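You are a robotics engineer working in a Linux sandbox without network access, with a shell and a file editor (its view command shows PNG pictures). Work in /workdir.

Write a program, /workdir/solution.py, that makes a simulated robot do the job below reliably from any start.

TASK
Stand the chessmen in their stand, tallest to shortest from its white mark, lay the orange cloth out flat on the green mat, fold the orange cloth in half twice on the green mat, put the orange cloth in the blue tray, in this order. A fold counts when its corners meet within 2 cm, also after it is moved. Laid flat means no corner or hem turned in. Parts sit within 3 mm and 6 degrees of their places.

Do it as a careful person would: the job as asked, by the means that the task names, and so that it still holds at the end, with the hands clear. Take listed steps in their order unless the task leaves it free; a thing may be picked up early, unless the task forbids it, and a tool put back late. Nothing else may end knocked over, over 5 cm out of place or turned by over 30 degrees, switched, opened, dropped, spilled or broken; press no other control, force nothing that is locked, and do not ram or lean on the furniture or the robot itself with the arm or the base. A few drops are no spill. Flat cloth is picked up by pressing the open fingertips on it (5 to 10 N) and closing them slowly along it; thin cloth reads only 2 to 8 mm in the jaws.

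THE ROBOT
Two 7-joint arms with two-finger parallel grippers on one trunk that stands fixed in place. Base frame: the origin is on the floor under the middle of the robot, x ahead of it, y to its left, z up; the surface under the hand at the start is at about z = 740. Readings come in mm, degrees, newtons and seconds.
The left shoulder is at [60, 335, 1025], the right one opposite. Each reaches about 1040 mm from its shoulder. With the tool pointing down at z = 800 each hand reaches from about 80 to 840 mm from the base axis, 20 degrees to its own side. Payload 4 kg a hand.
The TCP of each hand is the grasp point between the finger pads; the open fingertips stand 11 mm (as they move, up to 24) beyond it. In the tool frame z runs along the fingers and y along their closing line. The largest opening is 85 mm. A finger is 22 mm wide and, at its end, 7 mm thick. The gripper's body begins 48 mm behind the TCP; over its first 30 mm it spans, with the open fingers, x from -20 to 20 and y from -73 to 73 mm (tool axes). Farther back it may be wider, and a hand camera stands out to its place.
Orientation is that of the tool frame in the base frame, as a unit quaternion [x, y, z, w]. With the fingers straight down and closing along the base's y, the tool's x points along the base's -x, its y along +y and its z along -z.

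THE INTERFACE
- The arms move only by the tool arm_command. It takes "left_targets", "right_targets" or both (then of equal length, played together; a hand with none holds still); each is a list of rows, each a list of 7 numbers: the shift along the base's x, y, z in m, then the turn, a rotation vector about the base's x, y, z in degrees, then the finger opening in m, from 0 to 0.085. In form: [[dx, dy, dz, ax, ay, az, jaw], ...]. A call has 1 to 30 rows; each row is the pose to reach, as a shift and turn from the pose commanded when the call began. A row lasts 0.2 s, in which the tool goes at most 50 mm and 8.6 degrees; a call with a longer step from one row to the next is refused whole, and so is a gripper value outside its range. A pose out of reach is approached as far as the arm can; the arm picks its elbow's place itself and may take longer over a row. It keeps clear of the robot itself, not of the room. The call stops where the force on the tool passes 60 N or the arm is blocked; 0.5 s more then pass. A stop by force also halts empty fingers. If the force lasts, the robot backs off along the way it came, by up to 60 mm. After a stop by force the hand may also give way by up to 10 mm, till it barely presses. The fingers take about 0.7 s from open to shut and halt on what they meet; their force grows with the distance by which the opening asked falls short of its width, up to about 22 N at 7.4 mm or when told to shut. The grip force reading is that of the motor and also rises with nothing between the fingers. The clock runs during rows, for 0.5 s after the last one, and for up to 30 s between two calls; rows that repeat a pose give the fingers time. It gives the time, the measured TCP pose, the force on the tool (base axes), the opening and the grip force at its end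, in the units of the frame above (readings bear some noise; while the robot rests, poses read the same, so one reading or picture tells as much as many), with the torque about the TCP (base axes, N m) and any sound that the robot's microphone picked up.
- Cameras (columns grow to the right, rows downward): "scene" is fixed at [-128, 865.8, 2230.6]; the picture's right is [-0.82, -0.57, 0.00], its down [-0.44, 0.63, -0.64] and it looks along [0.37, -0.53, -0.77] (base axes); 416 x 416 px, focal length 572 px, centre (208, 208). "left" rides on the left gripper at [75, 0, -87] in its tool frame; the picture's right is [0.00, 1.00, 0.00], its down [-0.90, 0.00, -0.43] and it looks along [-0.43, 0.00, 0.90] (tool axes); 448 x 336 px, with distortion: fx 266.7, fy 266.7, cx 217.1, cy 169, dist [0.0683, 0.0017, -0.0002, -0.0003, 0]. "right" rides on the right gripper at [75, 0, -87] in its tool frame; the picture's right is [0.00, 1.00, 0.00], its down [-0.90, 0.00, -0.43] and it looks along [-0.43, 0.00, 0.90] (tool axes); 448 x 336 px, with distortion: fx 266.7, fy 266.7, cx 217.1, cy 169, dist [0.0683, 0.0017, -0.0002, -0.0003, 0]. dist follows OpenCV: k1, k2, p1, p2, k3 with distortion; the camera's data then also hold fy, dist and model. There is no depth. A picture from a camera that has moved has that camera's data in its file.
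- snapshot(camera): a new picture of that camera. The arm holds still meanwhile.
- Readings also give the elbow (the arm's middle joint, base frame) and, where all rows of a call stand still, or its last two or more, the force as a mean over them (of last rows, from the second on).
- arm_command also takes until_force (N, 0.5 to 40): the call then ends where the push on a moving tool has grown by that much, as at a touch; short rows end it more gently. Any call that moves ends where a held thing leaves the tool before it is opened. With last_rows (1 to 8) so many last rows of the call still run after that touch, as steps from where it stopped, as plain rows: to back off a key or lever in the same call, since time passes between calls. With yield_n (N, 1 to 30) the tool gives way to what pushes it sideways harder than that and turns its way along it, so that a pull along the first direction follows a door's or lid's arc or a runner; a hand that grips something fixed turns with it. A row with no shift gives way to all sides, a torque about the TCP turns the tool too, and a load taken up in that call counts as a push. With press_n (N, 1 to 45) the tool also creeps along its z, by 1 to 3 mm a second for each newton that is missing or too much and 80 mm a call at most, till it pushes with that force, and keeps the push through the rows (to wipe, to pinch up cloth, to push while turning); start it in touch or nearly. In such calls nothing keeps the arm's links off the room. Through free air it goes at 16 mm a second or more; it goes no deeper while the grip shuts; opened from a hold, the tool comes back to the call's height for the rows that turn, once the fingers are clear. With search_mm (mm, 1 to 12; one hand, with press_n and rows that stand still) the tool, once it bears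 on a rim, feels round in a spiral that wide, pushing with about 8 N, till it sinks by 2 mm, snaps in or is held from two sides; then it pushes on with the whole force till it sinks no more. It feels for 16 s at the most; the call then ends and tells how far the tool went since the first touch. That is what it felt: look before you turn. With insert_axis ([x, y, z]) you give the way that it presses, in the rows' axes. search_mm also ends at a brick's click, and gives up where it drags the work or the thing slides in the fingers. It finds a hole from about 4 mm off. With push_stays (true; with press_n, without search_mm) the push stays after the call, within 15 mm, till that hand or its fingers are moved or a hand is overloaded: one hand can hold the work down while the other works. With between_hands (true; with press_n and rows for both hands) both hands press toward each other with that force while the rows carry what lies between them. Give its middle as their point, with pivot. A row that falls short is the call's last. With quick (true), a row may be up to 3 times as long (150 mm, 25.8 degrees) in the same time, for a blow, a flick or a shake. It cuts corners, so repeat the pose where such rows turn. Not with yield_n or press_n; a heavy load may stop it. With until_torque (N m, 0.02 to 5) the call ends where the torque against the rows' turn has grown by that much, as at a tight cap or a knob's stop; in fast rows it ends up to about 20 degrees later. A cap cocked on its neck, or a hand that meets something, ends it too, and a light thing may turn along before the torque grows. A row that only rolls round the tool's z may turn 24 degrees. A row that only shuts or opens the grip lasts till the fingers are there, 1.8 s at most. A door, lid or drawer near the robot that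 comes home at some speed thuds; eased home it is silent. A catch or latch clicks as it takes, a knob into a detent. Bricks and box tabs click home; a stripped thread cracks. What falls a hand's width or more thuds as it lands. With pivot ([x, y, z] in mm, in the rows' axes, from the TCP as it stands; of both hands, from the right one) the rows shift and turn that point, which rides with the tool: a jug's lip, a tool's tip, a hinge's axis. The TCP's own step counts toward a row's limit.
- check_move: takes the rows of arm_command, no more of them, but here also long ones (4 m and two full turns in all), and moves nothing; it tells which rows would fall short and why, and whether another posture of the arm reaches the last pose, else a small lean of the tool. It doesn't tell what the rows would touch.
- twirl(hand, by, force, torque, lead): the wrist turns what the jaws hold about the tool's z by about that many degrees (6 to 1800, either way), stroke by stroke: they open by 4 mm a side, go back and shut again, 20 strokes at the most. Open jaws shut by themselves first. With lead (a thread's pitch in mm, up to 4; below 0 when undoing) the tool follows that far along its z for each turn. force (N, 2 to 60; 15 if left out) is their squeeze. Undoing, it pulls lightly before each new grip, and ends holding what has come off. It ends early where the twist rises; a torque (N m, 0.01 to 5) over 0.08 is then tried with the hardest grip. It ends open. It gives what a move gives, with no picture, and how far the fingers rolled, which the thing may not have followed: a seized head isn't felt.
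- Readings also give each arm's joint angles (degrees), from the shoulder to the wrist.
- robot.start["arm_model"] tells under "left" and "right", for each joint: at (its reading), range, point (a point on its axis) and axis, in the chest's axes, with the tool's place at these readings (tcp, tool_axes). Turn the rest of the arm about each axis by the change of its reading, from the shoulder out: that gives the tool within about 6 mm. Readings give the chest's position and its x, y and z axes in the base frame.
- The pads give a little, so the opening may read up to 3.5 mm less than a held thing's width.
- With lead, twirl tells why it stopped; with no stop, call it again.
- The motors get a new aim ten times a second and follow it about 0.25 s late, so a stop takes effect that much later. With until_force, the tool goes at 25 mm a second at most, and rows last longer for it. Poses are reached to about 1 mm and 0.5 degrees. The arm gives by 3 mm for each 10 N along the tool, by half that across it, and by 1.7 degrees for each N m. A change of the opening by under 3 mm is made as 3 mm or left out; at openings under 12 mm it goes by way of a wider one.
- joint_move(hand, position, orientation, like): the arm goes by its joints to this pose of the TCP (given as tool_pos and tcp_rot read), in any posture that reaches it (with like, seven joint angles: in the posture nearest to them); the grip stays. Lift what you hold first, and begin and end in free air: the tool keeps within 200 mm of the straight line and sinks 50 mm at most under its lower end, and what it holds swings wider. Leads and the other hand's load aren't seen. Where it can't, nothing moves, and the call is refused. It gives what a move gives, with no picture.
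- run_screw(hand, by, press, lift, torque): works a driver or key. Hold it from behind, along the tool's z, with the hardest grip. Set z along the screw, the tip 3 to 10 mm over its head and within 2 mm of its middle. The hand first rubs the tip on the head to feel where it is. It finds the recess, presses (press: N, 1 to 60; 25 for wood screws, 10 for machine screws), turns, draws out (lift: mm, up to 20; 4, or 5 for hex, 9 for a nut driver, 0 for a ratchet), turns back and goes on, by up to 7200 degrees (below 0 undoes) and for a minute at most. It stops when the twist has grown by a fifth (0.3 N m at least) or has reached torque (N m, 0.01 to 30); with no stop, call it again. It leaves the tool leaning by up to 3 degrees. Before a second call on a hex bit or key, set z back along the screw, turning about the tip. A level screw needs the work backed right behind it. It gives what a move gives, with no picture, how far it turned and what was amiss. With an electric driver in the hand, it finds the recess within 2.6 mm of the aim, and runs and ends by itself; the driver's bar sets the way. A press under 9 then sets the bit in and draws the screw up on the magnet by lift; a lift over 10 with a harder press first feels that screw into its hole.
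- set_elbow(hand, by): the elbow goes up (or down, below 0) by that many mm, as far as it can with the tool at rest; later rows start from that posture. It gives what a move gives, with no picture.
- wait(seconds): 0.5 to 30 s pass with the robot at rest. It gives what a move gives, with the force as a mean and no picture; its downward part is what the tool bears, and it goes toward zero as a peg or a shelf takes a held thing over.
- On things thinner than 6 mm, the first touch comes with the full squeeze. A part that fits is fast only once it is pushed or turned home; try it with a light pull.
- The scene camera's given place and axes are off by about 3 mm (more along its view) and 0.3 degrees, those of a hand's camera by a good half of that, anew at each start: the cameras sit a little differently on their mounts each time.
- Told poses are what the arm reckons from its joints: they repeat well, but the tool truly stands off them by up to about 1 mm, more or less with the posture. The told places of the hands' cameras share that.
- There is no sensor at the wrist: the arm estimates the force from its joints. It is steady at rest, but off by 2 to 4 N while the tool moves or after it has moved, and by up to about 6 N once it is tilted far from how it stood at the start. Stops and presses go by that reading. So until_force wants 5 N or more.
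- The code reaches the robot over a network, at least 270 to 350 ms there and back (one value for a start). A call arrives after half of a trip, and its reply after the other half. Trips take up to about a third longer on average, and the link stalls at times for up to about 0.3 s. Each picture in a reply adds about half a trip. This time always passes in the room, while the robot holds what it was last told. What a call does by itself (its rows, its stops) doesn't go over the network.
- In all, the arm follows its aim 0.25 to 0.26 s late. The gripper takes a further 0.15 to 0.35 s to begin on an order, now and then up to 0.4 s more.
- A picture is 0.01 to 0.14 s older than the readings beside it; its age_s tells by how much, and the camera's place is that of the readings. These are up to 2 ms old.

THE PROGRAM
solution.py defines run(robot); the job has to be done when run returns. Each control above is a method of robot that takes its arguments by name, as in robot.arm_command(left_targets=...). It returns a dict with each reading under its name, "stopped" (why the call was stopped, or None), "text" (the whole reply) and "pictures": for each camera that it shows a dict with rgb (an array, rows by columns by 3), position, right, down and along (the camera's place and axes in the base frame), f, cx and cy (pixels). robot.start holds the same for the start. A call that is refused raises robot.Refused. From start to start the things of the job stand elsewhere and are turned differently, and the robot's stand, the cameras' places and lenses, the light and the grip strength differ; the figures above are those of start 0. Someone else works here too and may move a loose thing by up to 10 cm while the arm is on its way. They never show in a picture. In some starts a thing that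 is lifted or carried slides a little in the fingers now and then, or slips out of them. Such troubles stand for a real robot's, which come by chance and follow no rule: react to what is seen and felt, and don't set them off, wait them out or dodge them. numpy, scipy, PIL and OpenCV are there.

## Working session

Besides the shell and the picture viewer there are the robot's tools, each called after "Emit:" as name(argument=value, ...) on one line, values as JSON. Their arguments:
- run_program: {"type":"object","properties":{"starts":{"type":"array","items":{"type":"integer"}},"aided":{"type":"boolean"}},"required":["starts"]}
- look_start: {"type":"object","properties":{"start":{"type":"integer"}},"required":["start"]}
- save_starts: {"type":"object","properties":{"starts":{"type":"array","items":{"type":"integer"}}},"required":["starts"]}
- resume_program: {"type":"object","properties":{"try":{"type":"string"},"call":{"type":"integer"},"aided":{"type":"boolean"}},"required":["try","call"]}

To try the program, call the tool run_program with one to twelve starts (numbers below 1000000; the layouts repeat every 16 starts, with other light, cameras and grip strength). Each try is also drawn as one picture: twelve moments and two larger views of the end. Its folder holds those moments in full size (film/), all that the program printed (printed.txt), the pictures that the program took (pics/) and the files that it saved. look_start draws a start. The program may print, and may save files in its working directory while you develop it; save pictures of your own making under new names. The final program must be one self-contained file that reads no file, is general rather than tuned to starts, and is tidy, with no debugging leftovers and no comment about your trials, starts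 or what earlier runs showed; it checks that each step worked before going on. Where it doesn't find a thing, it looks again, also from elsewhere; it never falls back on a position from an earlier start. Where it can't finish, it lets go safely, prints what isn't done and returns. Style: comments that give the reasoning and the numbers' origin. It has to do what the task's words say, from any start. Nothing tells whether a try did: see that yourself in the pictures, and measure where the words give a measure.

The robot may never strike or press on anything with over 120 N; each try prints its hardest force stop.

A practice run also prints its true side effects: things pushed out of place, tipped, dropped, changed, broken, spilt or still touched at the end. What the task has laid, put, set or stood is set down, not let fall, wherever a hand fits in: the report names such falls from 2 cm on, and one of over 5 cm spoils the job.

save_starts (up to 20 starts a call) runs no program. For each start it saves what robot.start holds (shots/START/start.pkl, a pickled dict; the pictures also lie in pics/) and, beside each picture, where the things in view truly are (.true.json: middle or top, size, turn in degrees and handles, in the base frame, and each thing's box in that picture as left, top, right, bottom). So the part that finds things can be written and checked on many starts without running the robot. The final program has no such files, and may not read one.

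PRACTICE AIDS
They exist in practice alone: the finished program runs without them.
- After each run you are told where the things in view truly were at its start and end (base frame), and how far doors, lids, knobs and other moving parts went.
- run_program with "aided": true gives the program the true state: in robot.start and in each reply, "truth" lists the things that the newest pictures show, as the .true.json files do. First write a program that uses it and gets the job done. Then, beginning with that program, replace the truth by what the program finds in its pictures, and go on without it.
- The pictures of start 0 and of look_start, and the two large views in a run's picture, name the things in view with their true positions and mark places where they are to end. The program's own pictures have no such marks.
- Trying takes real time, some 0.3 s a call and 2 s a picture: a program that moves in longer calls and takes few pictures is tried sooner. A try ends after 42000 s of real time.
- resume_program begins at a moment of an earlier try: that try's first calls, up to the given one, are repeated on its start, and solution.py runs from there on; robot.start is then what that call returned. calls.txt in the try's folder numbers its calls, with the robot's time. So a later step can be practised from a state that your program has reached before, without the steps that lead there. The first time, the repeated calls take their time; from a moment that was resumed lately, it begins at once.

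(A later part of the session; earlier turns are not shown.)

```bash
cd /workdir; cat dev/parts/10_motion.py dev/parts/70_cloth_moves.py
```

```text
import math

import cv2
import numpy as np
from scipy import ndimage, optimize
from scipy.spatial.transform import Rotation

HANDS = ("left", "right")
SIDE = {"left": 1, "right": -1}             # sign of y on a hand's own side
OTHER = {"left": "right", "right": "left"}

# ---- The robot, from its description (mm, degrees, newtons)
SHOULDER = {"left": np.array([60.0, 335.0, 1025.0]), "right": np.array([60.0, -335.0, 1025.0])}
UPPER_ARM, FOREARM, WRIST_TO_TCP = 420.0, 315.0, 310.0      # lengths in the arm model
REACH = 726.0                               # shoulder to wrist, a little short of the straight arm
CAMERA_AT = np.array([75.0, 0.0, -87.0])    # a hand's camera in its tool frame
CAMERA_AXES = np.array([[0.0, 1.0, 0.0], [-0.903, 0.0, -0.43], [-0.43, 0.0, 0.903]]).T    # its right, down, along
DOWN = np.diag([-1.0, 1.0, -1.0])           # fingers down, camera toward the robot: yaw 0
OPEN = 85.0
TABLE = 740.0
WORK_AREA = ((200.0, -640.0), (960.0, 620.0))               # what the hands reach of the table


class GiveUp(Exception):
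    """A step can't be finished; the text says what isn't done."""


def unit(v):
    v = np.asarray(v, float)
    return v / max(np.linalg.norm(v), 1e-9)


def norm(v):
    return float(np.linalg.norm(v))


def heading(v):
    return math.degrees(math.atan2(v[1], v[0]))


def toward(degrees):
    return np.array([math.cos(math.radians(degrees)), math.sin(math.radians(degrees))])


def across(v):
    """v turned a quarter to the left."""
    return np.array([-v[1], v[0]])


def wrap(degrees, period=360.0):
    return (degrees + period / 2) % period - period / 2


def tip_length(jaw):
    """How far the fingertips stand beyond the TCP: they swing on an arc from 11 mm (open) to 24."""
    return 24.0 - 60.0 + math.sqrt(60.0 ** 2 - (jaw / 2 - 5.0) ** 2)


class Pose:
    """A hand's place, yaw (not wrapped), lean (the way the wrist leans, in degrees) and opening."""

    def __init__(self, p, yaw, lean=(0.0, 0.0), jaw=OPEN):
        self.p, self.yaw = np.array(p, float), float(yaw)
        self.lean, self.jaw = np.array(lean, float), float(jaw)

    def but(self, p=None, yaw=None, lean=None, jaw=None, by=(0.0, 0.0, 0.0)):
        return Pose((self.p if p is None else np.array(p, float)) + by, self.yaw if yaw is None else yaw,
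                    self.lean if lean is None else lean, self.jaw if jaw is None else jaw)

    @property
    def axes(self):
        tip = Rotation.from_rotvec([-self.lean[1], self.lean[0], 0.0], degrees=True)
        return (tip * Rotation.from_euler("z", self.yaw, degrees=True)).as_matrix() @ DOWN

    @property
    def wrist(self):
        return self.p - self.axes[:, 2] * WRIST_TO_TCP

    @property
    def tips(self):
        """The point between the fingertips, at the height of their lowest edge (a finger is 22 mm wide)."""
        axes = self.axes
        drop = 11.0 * abs(axes[2, 0]) + self.jaw / 2 * abs(axes[2, 1])
        return self.p + axes[:, 2] * tip_length(self.jaw) - [0.0, 0.0, drop]

    def with_tips(self, xy, z):
        return self.but(by=np.array([xy[0], xy[1], z]) - self.tips)


def yaw_range(hand, xy):
    """The last joint is at its end when the camera points back along the forearm: keep 12 degrees off that.
    The elbow stands outward, which turns the forearm inward by 10 degrees or more."""
    forearm = heading(np.asarray(xy[:2]) - SHOULDER[hand][:2]) - 10.0 * SIDE[hand]
    return (forearm + 12.0, forearm + 320.0) if hand == "left" else (forearm - 320.0, forearm - 12.0)


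def yaws_closing_along(hand, xy, line):
    """The one or two yaws within the last joint's range at which the fingers close along that line."""
    low, high = yaw_range(hand, xy)
    first = low + (heading(line) - 90.0 - low) % 180.0
    return [yaw for yaw in (first, first + 180.0) if yaw <= high]


def strain(hand, pose):
    """Above 0 where a pose is out of reach (mm), or bends the wrist too far back (5 to the degree)."""
    arm = pose.wrist - SHOULDER[hand]
    length = norm(arm)
    cosine = (length ** 2 + FOREARM ** 2 - UPPER_ARM ** 2) / (2 * length * FOREARM)
    # The forearm lies below the line to the wrist by up to that angle; by half of it with the elbow outward.
    rise = math.asin(arm[2] / length) - 0.5 * math.acos(np.clip(cosine, -1.0, 1.0))
    forearm = np.append(unit(arm[:2]) * math.cos(rise), math.sin(rise))
    bend = math.degrees(math.acos(np.clip(forearm @ pose.axes[:, 2], -1.0, 1.0)))
    return max(length - REACH, 5.0 * (bend - 110.0))


def in_reach(hand, pose, level_jaws=False, most=60):
    """The pose, leaned toward the shoulder as far as the reach needs; the fingertips keep their place.
    With level_jaws it leans only about the closing line, so that both fingers still touch a top."""
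    way = unit((SHOULDER[hand] - pose.p)[:2])
    if level_jaws:
        side = toward(pose.yaw)
        way = side if side @ way > 0 else -side
    tips, tried = pose.tips, []
    for angle in range(0, most + 1):
        leaned = pose.but(lean=pose.lean + way * angle).with_tips(tips[:2], tips[2])
        if strain(hand, leaned) <= 0:
            return leaned
        tried.append(leaned)
    return min(tried, key=lambda leaned: strain(hand, leaned))


class Arms:
    """Moves the hands along waypoints and keeps the newest readings."""

    def __init__(self, robot):
        self.robot = robot
        self.read = dict(robot.start)
        self.jaw = {hand: OPEN if self.width(hand) > 80 else self.width(hand) for hand in HANDS}

    def note(self, reply):
        self.read.update(reply)
        return reply["stopped"]

    def width(self, hand):
        return self.read[hand + "_width"]

    def force(self, hand):
        return np.array(self.read[hand + "_wrist_force"])

    def pose(self, hand):
        axes = Rotation.from_quat(self.read[hand + "_tcp_rot"]).as_matrix()
        up = -axes[:, 2]
        lean = unit(up[:2]) * math.degrees(math.acos(np.clip(up[2], -1.0, 1.0)))
        level = Pose((0, 0, 0), 0.0, lean).axes.T @ axes
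        yaw = -heading(level[:2, 0])
        # The last joint reads 180 where the camera points back along the forearm: that unwraps the yaw.
        forearm = heading(np.array(self.read[hand + "_tool_pos"]) - self.read[hand + "_elbow"])
        rough = forearm + SIDE[hand] * (180.0 - self.read[hand + "_joint angles"][6])
        return Pose(self.read[hand + "_tool_pos"], rough + wrap(yaw - rough), lean, self.jaw[hand])

    def follow(self, ways, step=45.0, rest=0, **options):
        """Plays {hand: [waypoints]} together, in rows of at most step mm and 8 degrees.
        Gives why it was stopped, or None."""
        poses = {hand: [self.pose(hand)] for hand in ways}
        for goals in zip(*ways.values()):
            pairs = [(poses[hand][-1], goal) for hand, goal in zip(ways, goals)]
            count = max(math.ceil(max(norm(b.p - a.p) / step, 1e-6,
                                      math.hypot(b.yaw - a.yaw, norm(b.lean - a.lean)) / 7.5)) for a, b in pairs)
            for hand, (a, b) in zip(ways, pairs):
                poses[hand] += [Pose(a.p + (b.p - a.p) * f, a.yaw + (b.yaw - a.yaw) * f,
                                     a.lean + (b.lean - a.lean) * f, b.jaw) for f in np.arange(1, count + 1) / count]
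        poses = {hand: way[1:] + way[-1:] * rest for hand, way in poses.items()}
        # 22 rows turn by less than half a turn, so that a row's rotation vector is never ambiguous.
        for first in range(0, len(next(iter(poses.values()))), 22):
            stopped = self.play({hand: [self.pose(hand)] + way[first:first + 22] for hand, way in poses.items()},
                                **options)
            if stopped:
                return stopped
        return None

    def play(self, ways, **options):
        """One call, a row to each pose after the first, which stands for the pose that is commanded now."""
        rows = {hand + "_targets": [
            [*(pose.p - way[0].p) / 1000, *Rotation.from_matrix(pose.axes @ way[0].axes.T).as_rotvec(degrees=True),
             pose.jaw / 1000] for pose in way[1:]] for hand, way in ways.items()}
        self.jaw.update({hand: way[-1].jaw for hand, way in ways.items()})
        return self.note(self.robot.arm_command(**rows, **options))

    def move(self, hand, *way, **options):
        return self.follow({hand: list(way)}, **options)

    def shift(self, steps, **options):
        """Plain rows {hand: [(dx, dy, dz, opening)]} in mm from the commanded pose, which keeps a push up."""
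        rows = {hand + "_targets": [[x / 1000, y / 1000, z / 1000, 0.0, 0.0, 0.0, jaw / 1000] for x, y, z, jaw in way]
                for hand, way in steps.items()}
        for hand, way in steps.items():
            self.jaw[hand] = way[-1][3]
        return self.note(self.robot.arm_command(**rows, **options))


# ---- Handling the cloth

TRAY_SIZE, TRAY_RIM = 200.0, TABLE + 25.0


def hand_points(pose):
    """Points on a hand's gripper, wrist and camera, for the other hand to keep clear of."""
    half, tip = pose.jaw / 2, tip_length(pose.jaw)
    rings = [(11, half + 8, tip), (20, half + 45, tip - 60), (38, 73, tip - 100), (50, 50, tip - 130), (50, 50, tip - 220)]
    points = [(x * u, y * v, z) for x, y, z in rings for u in (-1, 0, 1) for v in (-1, 0, 1)]
    points += [(x, y, z) for x in (60, 100) for y in (-35, 0, 35) for z in (-70, -130)]
    return pose.p + np.array(points) @ pose.axes.T


class ClothWork:
    """The looks and moves that the three cloth steps share."""
    PINCH_JAW = 50.0
    SWEEP_JAW, SWEEP_GAIN = 45.0, 0.6
    ANY_WAY = {turn: abs(turn) / 90.0 for turn in range(-165, 181, 15)}
    HOVER = 95.0                            # fingertips over the mat: clear of a heap and of the chessmen

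    def __init__(self, station, fixed):
        self.at, self.fixed = station, fixed            # fixed: points of the stand, the chessmen and the leaflet
        self.tray, self.farthest = None, 0.0            # farthest: the largest x at which cloth has lain

    # -- Looking

    def scan(self, hand, low, high):
        """Maps that part of the table in strips, each seen from near enough for the stripe to show."""
        low, high, pictures = np.array(low), np.array(high), []
        counts = np.ceil((high - low) / (155.0, 430.0))
        xs, ys = [a + (b - a) * (np.arange(count) + 0.5) / count for a, b, count in zip(low, high, counts)]
        now = self.at.pose(hand)
        if now.tips[2] < MAT_TOP + self.HOVER:
            self.go({hand: [in_reach(hand, now.with_tips(now.tips[:2], MAT_TOP + self.HOVER))]})
        for x in sorted(xs, key=lambda x: x * np.sign(xs.mean() - now.p[0])):
            for y in ys:
                pose = Pose((x + 10.0, y, MAT_TOP + 200.0), np.clip(0.0, *yaw_range(hand, (x, y))))
                while strain(hand, pose) > 0 and pose.p[0] > x - 90.0:       # the view reaches on between the fingers
                    pose = pose.but(by=(-10.0, 0.0, 0.0))
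                self.go({hand: [in_reach(hand, pose)]}, rest=1)
                pictures.append(self.at.look(hand))
        cloth = ClothMap(pictures, low - 40.0, high + 40.0)
        MAP(self, cloth, "scan", pictures)
        if cloth.openness < 0.05:
            raise LookAgain("the cloth isn't there")
        self.farthest = max(self.farthest, cloth.points[:, 0].max())
        return cloth

    def find_cloth(self, turn):
        """Finds the cloth and the tray in wide views, and maps the cloth from close by."""
        self.at.go_home("left")
        pictures = self.at.survey("right", turn)
        self.tray = find_flat(pictures, blue, TRAY_RIM - 5.0, TRAY_SIZE) or self.tray
        grid = Grid(*WORK_AREA, 6.0)
        found = grid.xy[largest(grid.mean(pictures, orange, MAT_TOP + 10.0) > 0.4)]
        if len(found) * grid.step ** 2 < 0.1 * CLOTH_SIDE ** 2:
            raise LookAgain("the cloth isn't in view")
        return self.scan("right", found.min(axis=0) - 15.0, found.max(axis=0) + 15.0)

    def scan_mat(self):
        """Maps the mat. The hand on its side reaches farthest over it."""
        middle = self.at.mat.middle
        hand = "left" if middle[1] > 0 else "right"
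        self.at.go_home(OTHER[hand])
        cloth = self.scan(hand, middle - 205.0, middle + 205.0)
        if cloth.cut_off:
            raise LookAgain("the cloth isn't all on the mat")
        return cloth

    # -- Moving

    def go(self, ways, **options):
        stopped = self.at.follow(ways, **options)
        STATE(self, "go", *ways)
        if stopped:
            raise LookAgain(stopped)

    def carry(self, ways, **options):
        """Moves hands that hold the cloth. So light a thing can leave the fingers without a stop."""
        self.go(ways, **options)
        if not all(self.holds(hand) for hand in ways):
            raise LookAgain("the cloth isn't in the fingers")

    def obstacles(self, other):
        points = [self.fixed, hand_points(other)]
        if self.tray is not None:
            rim = np.linspace(-0.5, 0.5, 15) * TRAY_SIZE
            points.append(self.tray.out([point for a in rim for b in rim[[0, -1]]
                                         for point in ((a, b, TRAY_RIM), (b, a, TRAY_RIM))]))
        # Beyond the cloth and the mat, the room isn't known to be free.
        limit = max(self.farthest, self.at.mat.middle[0] + MAT_SIZE) + 5.0
        points.append(np.moveaxis(np.mgrid[limit:limit + 1, -700:700:30, TABLE:TABLE + 200:30], 0, -1).reshape(-1, 3))
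        return np.concatenate(points)

    def is_free(self, xy):
        """Whether the table is known to be bare around that place."""
        points = self.obstacles(self.at.home("left"))
        return self.at.mat.within(xy)[0] > -MAT_SIZE / 2 - 20.0 and np.linalg.norm(points[:, :2] - xy, axis=1).min() > 35.0

    def plan_touch(self, hand, xy, camera_way, jaw, turns, other=None, lean=(0.0, 0.0)):
        """A pose with both fingertips on that place, the camera about that way, and how awkward it is.
        turns: {degrees by which the hand may be turned from that: what that costs}."""
        low, high = yaw_range(hand, xy)
        obstacles, plans = self.obstacles(other or self.at.pose(OTHER[hand])), [(None, math.inf)]
        obstacles = obstacles[np.linalg.norm(obstacles[:, :2] - xy, axis=1) < 260.0]
        for turn, cost in turns.items():
            yaw = low + (heading(camera_way) - 180.0 + turn - low) % 360.0
            if yaw <= high and cost < min(cost for _, cost in plans):
                pose = Pose((0, 0, 0), yaw, lean, jaw).with_tips(xy, self.at.ground(xy))
                pose = in_reach(hand, pose, True, 35)
                tight = 10.0 - min(clearance(pose, obstacles), clearance(pose.but(by=UP * 60.0), obstacles))
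                plans.append((pose, cost + norm(pose.lean) / 10.0 + max(strain(hand, pose), 0.0) + max(tight, 0.0)))
        return min(plans, key=lambda plan: plan[1])

    def plan_hem_hold(self, hand, place, inward, camera_way, lean, other):
        """As plan_touch, for a ridge along the hem: one finger stands 10 mm outside it, the other 40 mm inside."""
        along = across(inward) * np.sign(across(inward) @ camera_way)
        pose, cost = self.plan_touch(hand, place + inward * 15.0, along, self.PINCH_JAW, {0: 0.0}, other, -along * lean)
        outer, inner = self.at.ground(place + np.outer((-14.0, 44.0), inward))
        return pose, cost + (1.0 if outer < inner else 6.0 if outer > inner else 0.0)     # the mat's edge is a step

    def hover(self, poses):
        ways = {}
        for hand, pose in poses.items():
            now = self.at.pose(hand)
            ways[hand] = [in_reach(hand, now.with_tips(now.tips[:2], max(now.tips[2], MAT_TOP + self.HOVER))),
                          in_reach(hand, pose.with_tips(pose.tips[:2], MAT_TOP + self.HOVER))]
        self.go(ways, rest=1)

    def press(self, poses, force):
        """Sets the fingertips on the cloth."""
        self.go({hand: [pose.but(by=UP * 2.5)] for hand, pose in poses.items()}, step=18.0)
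        self.at.shift({hand: [(0, 0, 0, pose.jaw)] * 3 for hand, pose in poses.items()}, press_n=force)
        STATE(self, "press", *poses)

    def pinch(self, poses, inward=None):
        """Shuts the pressed fingers step by step, which gathers a ridge of the top layer, and lifts that a little.
        The last step is long, as the jaws reopen for one under 12 mm. Quite flat cloth may not buckle the first time,
        and a single layer (1 mm) in the jaws is a mere tip, which won't bear the cloth.
        With inward, the hands go that way meanwhile, so that the inner fingers don't draw the cloth out of place."""
        for _ in range(3):
            self.press(poses, 7.0)
            if inward is None:
                self.at.shift({hand: [(0, 0, 0, jaw) for jaw in (40.0, 28.0, 14.0, 0.0, 0.0, 0.0)] for hand in poses},
                              press_n=7.0)
            else:
                first, jaws = self.SWEEP_JAW, [*np.arange(self.SWEEP_JAW - 3.0, 11.0, -3.0), *[0.0] * 5]
                self.at.shift({hand: [(*inward * (first - jaw) * self.SWEEP_GAIN, tip_length(jaw) - tip_length(first), jaw)
                                      for jaw in jaws] for hand in poses})
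            STATE(self, "pinch", *poses)
            ahead = np.zeros(2) if inward is None else inward * 0.6
            self.at.shift({hand: [(*ahead * z, z, 0.0) for z in (3.0, 3.0, 8.0, 16.0, 28.0)] for hand in poses})
            STATE(self, "lifted", *poses)
            poses = {hand: pose for hand, pose in poses.items() if self.at.width(hand) < 1.4}
            if not poses:
                return
            LOG("MISSED", list(poses))
            self.go({hand: [pose.but(by=UP * 30.0)] for hand, pose in poses.items()}, rest=3)
        raise LookAgain("the fingers took no cloth")

    def holds(self, hand):
        return self.at.jaw[hand] == 0.0 and self.at.width(hand) > 1.0

    def rise(self, *hands):
        poses = {hand: self.at.pose(hand) for hand in hands}
        self.go({hand: [in_reach(hand, pose.with_tips(pose.tips[:2], max(pose.tips[2], MAT_TOP + self.HOVER)))]
                 for hand, pose in poses.items()})

    def slide(self, hand, place, shift=np.zeros(2)):
        """Presses the top layer down there and draws it along: the pads grip it better than what lies under it.
        The hand turns as little as there is room for."""
        pose, cost = self.plan_touch(hand, place, toward(self.at.pose(hand).yaw + 180.0), 14.0, self.ANY_WAY)
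        LOG("slide", hand, place, shift, cost)
        if cost > 15.0:
            raise LookAgain("there is no room for the hand")
        self.hover({hand: pose})
        self.press({hand: pose}, 4.0)
        count = max(math.ceil(norm(shift) / 5.0), 1)
        self.at.shift({hand: [(*shift * min(row / count, 1.0), 0.0, 14.0) for row in range(1, count + 3)]}, press_n=4.0)
        STATE(self, "drawn", hand)
        self.rise(hand)

    def let_go(self, way, on=45.0):
        """Opens the hands while they go on that way: the ridges fall forward and unfold, clear of the rear fingers."""
        hands = [hand for hand in HANDS if self.at.jaw[hand] == 0.0]
        self.at.shift({hand: [(*way * 20.0, 0.0, 45.0)] * 2 + [(*way * on, z, 45.0) for z in (10.0, 30.0, 60.0, 90.0)]
                       for hand in hands})
        STATE(self, "let go", *hands)

    def carrying(self, hand, xy, height, yaw, lean=(0.0, 0.0)):
        """The shut hand with its fingertips so high over the mat."""
        pose = Pose((0, 0, 0), np.clip(yaw, *yaw_range(hand, xy)), lean, 0.0)
        return in_reach(hand, pose.with_tips(xy, MAT_TOP + height))

    def put_down(self):
        """Lays on the mat what a hand still holds, and lets go."""
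        for hand in HANDS:
            if self.holds(hand):
                now, xy = self.at.pose(hand), self.at.mat.out((60.0, 60.0 * SIDE[hand]))
                if now.tips[2] > MAT_TOP + 50.0:
                    self.at.move(hand, self.carrying(hand, xy, 30.0, now.yaw))
            self.at.shift({hand: [(0, 0, 0, self.PINCH_JAW)] * 3})
            self.at.go_home(hand)


class Curtain:
    """The cloth between both hands. turn is the way from the right hand to the left one; both lean outward."""

    def __init__(self, work, lean):
        self.work, self.at, self.lean = work, work.at, lean
        self.middle, self.span, self.turn = self.measure()
        # The ridges in the fingers are to run along the line between the hands.
        self.twists = {hand: 180.0 * round((self.at.pose(hand).yaw - self.turn) / 180.0) for hand in HANDS}

    def measure(self):
        left, right = (self.at.pose(hand).tips[:2] for hand in HANDS)
        return (left + right) / 2, norm(left - right), 90.0 + wrap(heading(left - right) - 90.0)

    def ways(self, stations):
        """stations: (middle, height of the fingertips, turn)"""
        return {hand: [self.work.carrying(hand, middle + SIDE[hand] * toward(turn) * self.span / 2, height,
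                                          turn + self.twists[hand], SIDE[hand] * toward(turn) * self.lean)
                       for middle, height, turn in stations] for hand in HANDS}

    def carry(self, stations, **options):
        self.work.carry(self.ways(stations), **options)

    def hang(self, middle, turn, widest):
        """Lifts the cloth clear of the mat before it goes far, and moves the hands apart till it is taut."""
        self.carry([(self.middle + (middle - self.middle) * part, height, self.turn + (turn - self.turn) * part)
                    for part, height in ((0.0, 90.0), (0.15, 200.0), (0.6, CLOTH_SIDE), (1.0, CLOTH_SIDE))], rest=2)
        self.span = max(widest, self.span + 4.0)
        taut = self.at.follow(self.ways([(middle, CLOTH_SIDE, turn)]), step=2.5, until_force=6.0)
        STATE(self.work, "taut", *HANDS)
        self.span = self.measure()[1] - (3.0 if taut else 0.0)
```

```bash
cd /workdir; cat dev/parts/60_cloth_sight.py dev/parts/85_fold.py
```

```text
# ---- Seeing the cloth

CLOTH_SIDE = 295.0
HEM = 6.0                                   # from an edge to the middle of the dark stripe along it
SURE = 0.6                                  # a corner's least score: creases that cross reach about half


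class Corner:
    """A corner's tip, the ways of its two hems, how surely it is a corner, and whether nothing lies under it."""

    def __init__(self, tip, hems, score, free):
        self.tip, self.hems, self.score, self.free = tip, hems, score, free
        self.inward = unit(hems[0] + hems[1])

    def inside(self, depth):
        return self.tip + self.inward * depth


class ClothMap:
    """The cloth and its hem stripe from above, in cells of 1 mm, each from the picture that sees it best."""

    def __init__(self, pictures, low, high, z=MAT_TOP + 2.0):
        self.grid = Grid(low, high, 1.0)
        points = self.grid.at(z)
        layers = [picture.sample(points, picture.rgb, picture.free) for picture in pictures]
        merits = np.array([(free > 0.99) / np.linalg.norm(points - picture.position, axis=-1)
                           for picture, (_, free) in zip(pictures, layers)])
        self.seen = merits.max(axis=0) > 0
        rgb = np.take_along_axis(np.array([rgb for rgb, _ in layers]), merits.argmax(axis=0)[None, ..., None], 0)[0]
        rgb = cv2.GaussianBlur(rgb * self.seen[..., None], (0, 0), 0.9)
        self.rgb = rgb  # DEBUG
        self.cloth = ndimage.binary_opening((orange(rgb) > 0.5) & self.seen, iterations=2)
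        self.cloth &= largest(ndimage.binary_dilation(self.cloth, iterations=6))
        self.stripe = self.find_stripe(rgb)
        # The way the stripe runs, as a complex number of twice its angle, so that forward and back agree.
        slope = ndimage.gaussian_filter(self.stripe, 1.0, (1, 0)) + 1j * ndimage.gaussian_filter(self.stripe, 1.0, (0, 1))
        self.course = -ndimage.gaussian_filter(slope ** 2, 1.8) / (ndimage.gaussian_filter(abs(slope) ** 2, 1.8) + 1e-4)

    def find_stripe(self, rgb):
        """The stripe is a thin dip in green, of which cloth, mat and table have about as much. So is a crease, but
        that lies in a broad red glow, and is hardly redder than its sides. How much redder the stripe looks goes
        with the camera's sharpness."""
        disc = cv2.getStructuringElement(cv2.MORPH_ELLIPSE, (9, 9))
        red, green_part = np.log(rgb[..., 0] + 10.0), np.log(rgb[..., 1] + 10.0)
        dip = cv2.morphologyEx(green_part, cv2.MORPH_BLACKHAT, disc)
        hue = cv2.morphologyEx(green_part - red, cv2.MORPH_CLOSE, disc)
        glow, redder = np.median(hue[self.cloth]) - hue if self.cloth.any() else hue, hue - (green_part - red)
        lines = ramp(dip, 0.06, 0.2) * (1.0 - ramp(glow, 0.05, 0.14)) * ndimage.binary_erosion(self.cloth)
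        usual = np.percentile(redder[lines > 0.8], 70) if (lines > 0.8).any() else 0.0
        return lines * ramp(redder / max(usual, 0.09), 0.25, 0.55)

    def read(self, image, xy):
        """That map's values at those places; 0 off the map."""
        cells = np.round(np.moveaxis(np.asarray(xy) - self.grid.low, -1, 0))
        return ndimage.map_coordinates(np.float32(image), cells.reshape(2, -1), order=0).reshape(cells.shape[1:])

    @property
    def points(self):
        return self.grid.xy[self.cloth]

    @property
    def openness(self):
        return self.cloth.sum() / CLOTH_SIDE ** 2

    @property
    def cut_off(self):
        return (self.cloth & ~ndimage.binary_erosion(self.seen, iterations=4)).any()

    def along_stripe(self, xy, ways):
        """How much the stripe shows at those places, or 1 mm beside them, and runs those ways."""
        doubled = (ways[..., 0] + 1j * ways[..., 1]) ** 2
        agreement = self.read(self.course.real, xy) * doubled.real + self.read(self.course.imag, xy) * doubled.imag
        return self.read(cv2.dilate(np.float32(self.stripe), np.ones((3, 3))), xy) * ramp(agreement, 0.3, 0.7)

    def corners(self):
        """Places from which the stripe runs on in two ways about square to each other, and in no other."""
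        places = self.grid.xy[ndimage.binary_dilation(self.stripe > 0.4)]
        if not len(places):
            return []
        ways = np.array([toward(angle) for angle in range(0, 360, 10)])[:, None]
        rays = self.along_stripe(places[:, None, None] + ways * np.arange(5.0, 26.0, 2.0)[:, None], ways)
        arms = np.minimum(rays[..., :5].mean(axis=-1), rays[..., 5:].mean(axis=-1))
        behind = np.roll(rays[..., 1:5].mean(axis=-1), 18, axis=1)
        scores = np.array([(np.minimum(arms, np.roll(arms, -steps, 1)) - np.maximum(behind, np.roll(behind, -steps, 1)))
                           * (1.0 - 0.03 * (steps - 8.5) ** 2) for steps in range(6, 12)]).transpose(1, 0, 2)
        best, found = scores.max(axis=(1, 2)), []
        while best.max() > 0.3:
            # The scores have a flat top: take its middle.
            near = np.linalg.norm(places - places[np.argmax(best)], axis=1) < 10.0
            index, steps, first = np.nonzero(scores[near] > 0.93 * best.max())
            vertex = places[near][index].mean(axis=0)
            hems = [unit(ways[turn % 36, 0].sum(axis=0)) for turn in (first, first + steps + 6)]
            outer = [not self.read(self.cloth, vertex + np.outer((6, 12, 18), hem) + side * across(hem) * 12.0).any()
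                     for hem, side in zip(hems, (-1, 1))]
            # A hem that is folded over bends like a corner, but has its flap on one outer side.
            tip = vertex - unit(hems[0] + hems[1]) * HEM * math.sqrt(2)
            found.append(Corner(tip, hems, best.max() * (0.75, 0.5, 1.0)[sum(outer)], all(outer)))
            best[near] = 0.0
        return sorted(found, key=lambda corner: -corner.score)

    def outermost(self, inward):
        """The tip that sticks out most against that way; the map rounds it off by 2 mm."""
        depths = self.points @ inward
        return self.points[depths < depths.min() + 1.5].mean(axis=0) - inward * 2.0

    def top_corner(self, corner, within):
        """The top one's tip, of the corners that lie on each other about there.
        The stripes of lower layers can only show outside the top one's, so its stripes meet farthest in."""
        places = self.grid.xy[ndimage.binary_dilation(self.stripe > 0.4)]
        places = places[np.linalg.norm(places - corner.inside(15.0), axis=1) < within]
        ways = np.array([[[toward(heading(hem) + turn)] for turn in range(-30, 31, 6)] for hem in corner.hems])
        rays = self.along_stripe(places[:, None, None, None] + ways * np.arange(5.0, 30.0, 2.0)[:, None], ways)
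        arms = np.minimum(rays[..., :6].mean(axis=-1), rays[..., 6:].mean(axis=-1)).max(axis=-1)
        met = places[arms.min(axis=-1) > SURE]
        if not len(met):
            raise LookAgain("the top layer's corner doesn't show")
        vertex = met[np.linalg.norm(met - met[np.argmax(met @ corner.inward)], axis=1) < 7.0].mean(axis=0)
        return vertex - corner.inward * HEM * math.sqrt(2)


class Outline:
    """The cloth's rim, a point to each mm with the cloth on its left, and where it is a hem rather than a fold."""
    HOLD = 22.0                             # from a corner to where a hem is held: a finger's width

    def __init__(self, cloth):
        self.cloth = cloth
        rims, _ = cv2.findContours(np.uint8(cloth.cloth), cv2.RETR_EXTERNAL, cv2.CHAIN_APPROX_NONE)
        rim = ndimage.gaussian_filter1d(cloth.grid.place(max(rims, key=len)[:, 0, ::-1]), 2.0, axis=0, mode="wrap")
        run = np.cumsum(np.linalg.norm(rim - np.roll(rim, 1, axis=0), axis=1))
        self.points = np.column_stack([np.interp(np.arange(run[-1]), run, part, period=run[-1]) for part in rim.T])
        ways = ndimage.gaussian_filter1d(self.points, 5.0, axis=0, order=1, mode="wrap")
        self.ways = ways / (np.linalg.norm(ways, axis=1, keepdims=True) + 1e-9)
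        self.inward = self.ways[:, ::-1] * (-1.0, 1.0)
        self.corners = sorted((corner for corner in cloth.corners() if corner.free and corner.score > SURE),
                              key=lambda corner: heading(corner.tip - self.points.mean(axis=0)) % 360.0)
        self.to_corner = np.min([np.full(len(ways), np.inf)] + [np.linalg.norm(self.points - corner.tip, axis=1)
                                                                for corner in self.corners], axis=0)
        inside = self.points[:, None] + self.inward[:, None] * np.arange(2.0, 2 * HEM)[:, None]
        striped = cloth.along_stripe(inside, self.ways[:, None]).max(axis=1) > 0.3
        self.hem = ndimage.median_filter(striped | (self.to_corner < 16.0), 15, mode="wrap")

    @property
    def tips(self):
        return np.array([corner.tip for corner in self.corners])

    @property
    def sides(self):
        return np.linalg.norm(np.roll(self.tips, -1, axis=0) - self.tips, axis=1)

    def foothold(self, xy, margin):
        """The place nearest to xy that lies on the cloth, that far from its rim, or as far as it gets."""
        depth = ndimage.distance_transform_edt(self.cloth.cloth)
        inner = self.cloth.grid.xy[depth >= min(margin, depth.max())]
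        return inner[np.argmin(np.linalg.norm(inner - xy, axis=1))]

    def stretches(self, shortest):
        """(first point, last point, merit) for two hands to hold one hem by, the best one of each hem."""
        straight = (np.roll(self.ways, 5, axis=0) * np.roll(self.ways, -5, axis=0)).sum(axis=1) > 0.8
        holds = np.flatnonzero(ndimage.minimum_filter1d(self.hem & straight, 27, mode="wrap"))[::2]
        if not len(holds):
            return []
        # A stripe where the inner finger will stand is that of a second layer, which would be pinched along.
        under_finger = [self.points[holds] + self.inward[holds] * depth + self.ways[holds] * beside
                        for depth in range(16, 48, 2) for beside in (-6, 0, 6)]
        worth = (25.0 * (self.to_corner[holds] < self.HOLD + 10.0)
                 - 40.0 * ramp(self.cloth.read(self.cloth.stripe, under_finger).sum(axis=0), 1.5, 4.0))
        chords = self.points[holds][None] - self.points[holds][:, None]
        spans, runs = np.linalg.norm(chords, axis=-1) + 1e-6, (holds[None] - holds[:, None]) % len(self.hem)
        along = np.minimum((chords * self.ways[holds][None]).sum(axis=-1),
                           (chords * self.ways[holds][:, None]).sum(axis=-1)) / spans
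        gaps = np.cumsum(np.tile(~self.hem, 2))
        merits = spans + worth[None] + worth[:, None] - 0.8 * (gaps[holds[:, None] + runs] - gaps[holds[:, None]])
        merits[(spans < shortest) | (spans > CLOTH_SIDE - 25.0) | (runs > 1.15 * spans) | (along < 0.8)] = -np.inf
        found = []
        while merits.max() > 0:
            first, last = np.unravel_index(np.argmax(merits), merits.shape)
            found.append((holds[first], holds[last], merits[first, last]))
            merits[chords @ unit(chords[first, last]) > 0.7 * spans] = -np.inf
        return found


class Folded:
    """A folded cloth from above. Its frame is that of the rectangle round it, the first axis nearest to turn."""

    def __init__(self, cloth, turn):
        middle, _, angle = cv2.minAreaRect(np.float32(cloth.points))
        self.cloth, self.frame = cloth, Frame(middle, turn + wrap(angle - turn, 90.0))
        self.size = np.ptp(self.frame.within(cloth.points), axis=0)

    def corner(self, x, y):
        """The outline's corner that way (each 1 or -1)."""
        hems = [-x * toward(self.frame.turn), -y * across(toward(self.frame.turn))]
        return Corner(self.cloth.outermost(unit(sum(hems))), hems, 1.0, True)

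    def is_plain(self, size):
        """Whether it is a full rectangle of about that size (the creases bulge by 6 mm), with no hem lying across it."""
        cloth, depth = self.cloth, ndimage.distance_transform_edt(self.cloth.cloth)
        course = cloth.course * np.exp(-2j * math.radians(self.frame.turn))
        astray = (cloth.stripe > 0.5) & ((depth > 40.0) | (depth > 14.0) & (abs(course.imag) > 0.85 * abs(course.real)))
        LOG("plain", self.size, cloth.cloth.sum() / self.size.prod(), astray.sum())
        return abs(self.size - 6.0 - size).max() < 20.0 and cloth.cloth.sum() > 0.88 * self.size.prod() and astray.sum() < 90


# ---- Steps 3 and 4: the folds, and the way into the tray

class Folding:
    """Folds the far hem onto the near one, then the right edge onto the left one, so that all four corners lie at
    the near left. A pinch takes the top layer only: each corner is set right while it lies on top."""
    GATHERED = 47.0                         # from an edge to the inner finger; the outer one just stands on the edge
    UNFOLDS = 57.0                          # how far beyond the fingertips that edge comes to lie, at the most
    MET = 12.0                              # of the 20 mm allowed, the rest is for heights and for what a look misses

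    def __init__(self, work):
        self.work, self.at = work, work.at

    def look_at(self, frame):
        self.at.go_home("left")
        cloth = self.work.scan("right", frame.middle - (80.0, 170.0), frame.middle + (74.0, 170.0))
        if cloth.cut_off:
            raise LookAgain("the cloth isn't where it was folded")
        return Folded(cloth, frame.turn)

    def align(self, folded, goals, within=60.0):
        """Draws the top layer's corners onto those goals, the corners under them. Gives the last look."""
        for tolerance in (5.0, 5.0, 7.0, 9.0, self.MET):
            tops = [folded.cloth.top_corner(goal, within) for goal in goals]
            for goal, top in zip(goals, tops):
                outer = folded.cloth.outermost(goal.inward)
                if norm(outer - top) > 9.0:                 # a lower corner sticks out: that is where they are now
                    goal.tip = outer + goal.inward * 2.0
            goal, top = max(zip(goals, tops), key=lambda pair: norm(pair[0].tip - pair[1]))
            gap = goal.tip - top
            LOG("ALIGN", tops, [goal.tip for goal in goals], norm(gap))
            if norm(gap) < tolerance:
                return folded
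            if tolerance < self.MET:
                self.work.slide("right", top + goal.inward * 32.0, gap + unit(gap) * 1.5)       # it springs back a little
                folded = self.look_at(folded.frame)
        raise LookAgain("the corners don't meet")

    def plan_edge(self, hand, place, way, camera_way, lean=0.0, other=None, gathered=GATHERED):
        """The pose to gather an edge from at that place; the hand leans toward its camera."""
        work = self.work
        return work.plan_touch(hand, place + way * (gathered - work.SWEEP_JAW / 2), camera_way, work.SWEEP_JAW,
                               {0: 0.0}, other, camera_way * lean)

    def turn_over(self, poses, holds, goals, under):
        """Carries an edge over in an arc, its points holds onto goals. under: the height of what lies there."""
        work, way = self.work, unit(sum(goals.values()) - sum(holds.values()))
        if None in poses.values():
            raise LookAgain("there is no room to fold")
        work.hover(poses)
        work.pinch(poses, way)
        self.T("PINCHED")  # DEBUG
        ways = {}
        for hand, pose in poses.items():
            start, end = self.at.pose(hand).tips[:2], goals[hand] - way * self.UNFOLDS
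            top = norm(goals[hand] - holds[hand]) / 2 - self.GATHERED
            ways[hand] = [in_reach(hand, pose.but(jaw=0.0).with_tips(start + (end - start) * part, MAT_TOP + under + height))
                          for part, height in ((0.3, top), (0.6, top), (0.93, 25.0), (1.0, 5.0))]
        work.carry(ways, step=25.0, rest=1)
        self.T("OVER")  # DEBUG
        work.let_go(way)
        self.T("LET GO")  # DEBUG

    def T(self, tag):  # DEBUG
        hand = min(HANDS, key=lambda hand: self.at.pose(hand).p[2])  # DEBUG
        self.at.shoot(hand); LOG(tag, self.at.width("left"), self.at.width("right"), TC(self.at))  # DEBUG

    def once(self, flat):
        far, near = dict(zip(HANDS, flat.tips[::3])), dict(zip(HANDS, flat.tips[1:3]))
        way = unit(sum(near.values()) - sum(far.values()))
        holds, goals = ({hand: ends[hand] + unit(ends[OTHER[hand]] - ends[hand]) * Outline.HOLD for hand in HANDS}
                        for ends in (far, near))
        poses = {hand: self.plan_edge(hand, holds[hand], way, across(way) * SIDE[hand], 0.0, self.at.home(OTHER[hand]))[0]
                 for hand in HANDS}
        self.turn_over(poses, holds, goals, 2.0)
        for hand in HANDS:                  # the pinched corners are still curled
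            self.work.slide(hand, goals[hand] - way * 25.0)
        half = self.look_at(Frame(sum(near.values()) / 2 - way * CLOTH_SIDE / 4, heading(-way)))
        half = self.align(half, flat.corners[1:3])
        if not half.is_plain((CLOTH_SIDE / 2, CLOTH_SIDE)):
            raise LookAgain("the first fold isn't neat")
        return half

    def turn_side(self, half, stack):
        """Both hands take the right edge: one at the top layer's corner, one at the crease. They stand so near to
        each other that their cameras point apart, and one leans away."""
        work, plans = self.work, []
        u = toward(half.frame.turn)
        way = across(u)
        holds = [half.cloth.top_corner(half.corner(-1, -1), 40.0) + u * 22.0, half.corner(1, -1).tip - u * 10.0 + way]
        goals = [stack.tip + u * 18.0, stack.tip + u * (18.0 + (holds[1] - holds[0]) @ u)]
        for hands in (HANDS, HANDS[::-1]):
            poses, cost = {}, 0.0
            for hand, hold, goal, camera_way, lean in zip(hands, holds, goals, (-u, u), (0.0, 12.0)):
                poses[hand], awkward = self.plan_edge(hand, hold, way, camera_way, lean, poses.get(hands[0]) or self.at.home(hands[1]))
                cost += awkward + (poses[hand] is not None and max(strain(hand, poses[hand].with_tips(goal, MAT_TOP + 60.0)) + 50.0, 0.0) / 10.0)
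            plans.append((cost, poses, dict(zip(hands, holds)), dict(zip(hands, goals))))
        LOG("fold 2", [plan[0] for plan in plans], holds, goals)
        cost, poses, holds, goals = min(plans, key=lambda plan: plan[0])
        if cost > 30.0:
            raise LookAgain("there is no room for the second fold")
        # The hands turn while they are still apart, each on its own side.
        self.at.go_home(*HANDS)
        work.go({hand: [in_reach(hand, pose.but(by=(0.0, 150.0 * SIDE[hand], 170.0)))] for hand, pose in poses.items()})
        self.turn_over(poses, holds, goals, 5.0)
        work.go({hand: [in_reach(hand, self.at.pose(hand).but(by=(0.0, 120.0 * SIDE[hand], 80.0)))] for hand in HANDS})
        self.at.go_home("left")

    def open_flap(self, packet, stack):
        """Turns the top layer's corner over onto the stack. A flap too short to pinch springs open when the shut
        fingers brush it, just high enough to pass over four flat layers."""
        work, goal = self.work, stack.inside(11.0)
        strays = [corner for corner in packet.cloth.corners() if corner.score > 0.4 and norm(corner.tip - stack.tip) > 45.0
                  and corner.inward @ unit(stack.tip - corner.tip) > 0.5]
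        tip = strays[0].inside(5.0) if strays else stack.inside(28.0) + stack.hems[1] * 95.0
        way = unit(goal - tip)
        LOG("flap", tip, len(strays), norm(goal - tip))
        if norm(goal - tip) > 125.0:
            pose, _ = min((self.plan_edge("right", tip, way, across(way) * side) for side in (1, -1)), key=lambda plan: plan[1])
            self.turn_over({"right": pose}, {"right": tip}, {"right": goal + stack.hems[1] * 12.0}, 9.0)
        else:
            pose, _ = work.plan_touch("right", tip - way * 22.0, across(way), 0.0, {0: 0.0, 180: 0.5})
            work.hover({"right": pose})
            work.go({"right": [pose.with_tips(xy, MAT_TOP + 9.0) for xy in (tip - way * 22.0, goal)]}, step=12.0)
            work.rise("right")

    def twice(self, half):
        """The lower layer's corner isn't held, so it may stay behind as a flap."""
        stack = half.corner(-1, 1)
        stack.tip = (stack.tip + half.cloth.top_corner(stack, 40.0)) / 2
        frame = Frame(half.frame.out((0.0, CLOTH_SIDE / 4)), half.frame.turn)
        self.turn_side(half, stack)
        for _ in range(3):
            self.work.slide("right", stack.inside(28.0))
            packet = self.look_at(frame)
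            if packet.is_plain(CLOTH_SIDE / 2):
                return self.align(packet, [stack])
            self.open_flap(self.align(packet, [stack], 40.0), stack)
        raise LookAgain("the second fold isn't neat")

    def find_tray(self):
        for turn in range(3):
            near = [(*self.work.tray.middle + (-40.0, 0.0), 0.0)] if self.work.tray and not turn else None
            tray = find_flat(self.at.survey("right", turn, near), blue, TRAY_RIM - 5.0, TRAY_SIZE)
            if tray is not None:
                self.work.tray = tray
                return tray
        raise GiveUp("the blue tray isn't in view")

    def pack(self, packet):
        """Draws the cloth by its last crease over the table and the tray's rim. Lifted, it would hang open."""
        work, tray = self.work, self.find_tray()
        inward = across(toward(packet.frame.turn))
        crease = (packet.corner(-1, -1).tip + packet.corner(1, -1).tip) / 2
        pose, cost = self.plan_edge("right", crease, inward, across(inward), gathered=33.0)
        LOG("tray", tray.middle, tray.turn, cost)
        work.hover({"right": pose})
        work.pinch({"right": pose}, inward)
        self.T("PINCHED3")  # DEBUG
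        yaw = pose.yaw + tray.turn - packet.frame.turn
        work.carry({"right": [work.carrying("right", tray.out((0.0, y)), 46.0, yaw) for y in (170.0, 50.0)]}, step=20.0)
        self.T("OVER3")  # DEBUG
        # With the inner layers in the jaws too, the crease lies farther beyond the fingertips and the rest is shorter.
        end = -48.0 if self.at.width("right") > 4.3 else -64.0
        work.carry({"right": [work.carrying("right", tray.out((0.0, y)), height, yaw)
                              for y, height in ((0.0, 38.0), (end + 14.0, 20.0), (end, 6.0))]}, step=15.0)
        self.T("DOWN3")  # DEBUG
        self.at.shift({"right": [(0.0, 0.0, z, 26.0) for z in (0.0, 0.0, 0.0, 10.0, 30.0, 60.0, 90.0)]})
        # The hold was on the top layer, which has thus come ahead of the others.
        packet = self.look_at(tray)
        packet = self.align(packet, [packet.corner(-1, 1)])
        LOG("IN TRAY", np.abs(tray.within(packet.cloth.points)).max(axis=0))
        if not packet.is_plain(CLOTH_SIDE / 2) or np.abs(tray.within(packet.cloth.points)).max() > TRAY_SIZE / 2 + 4.0:
            raise LookAgain("the cloth doesn't lie folded in the tray")
```

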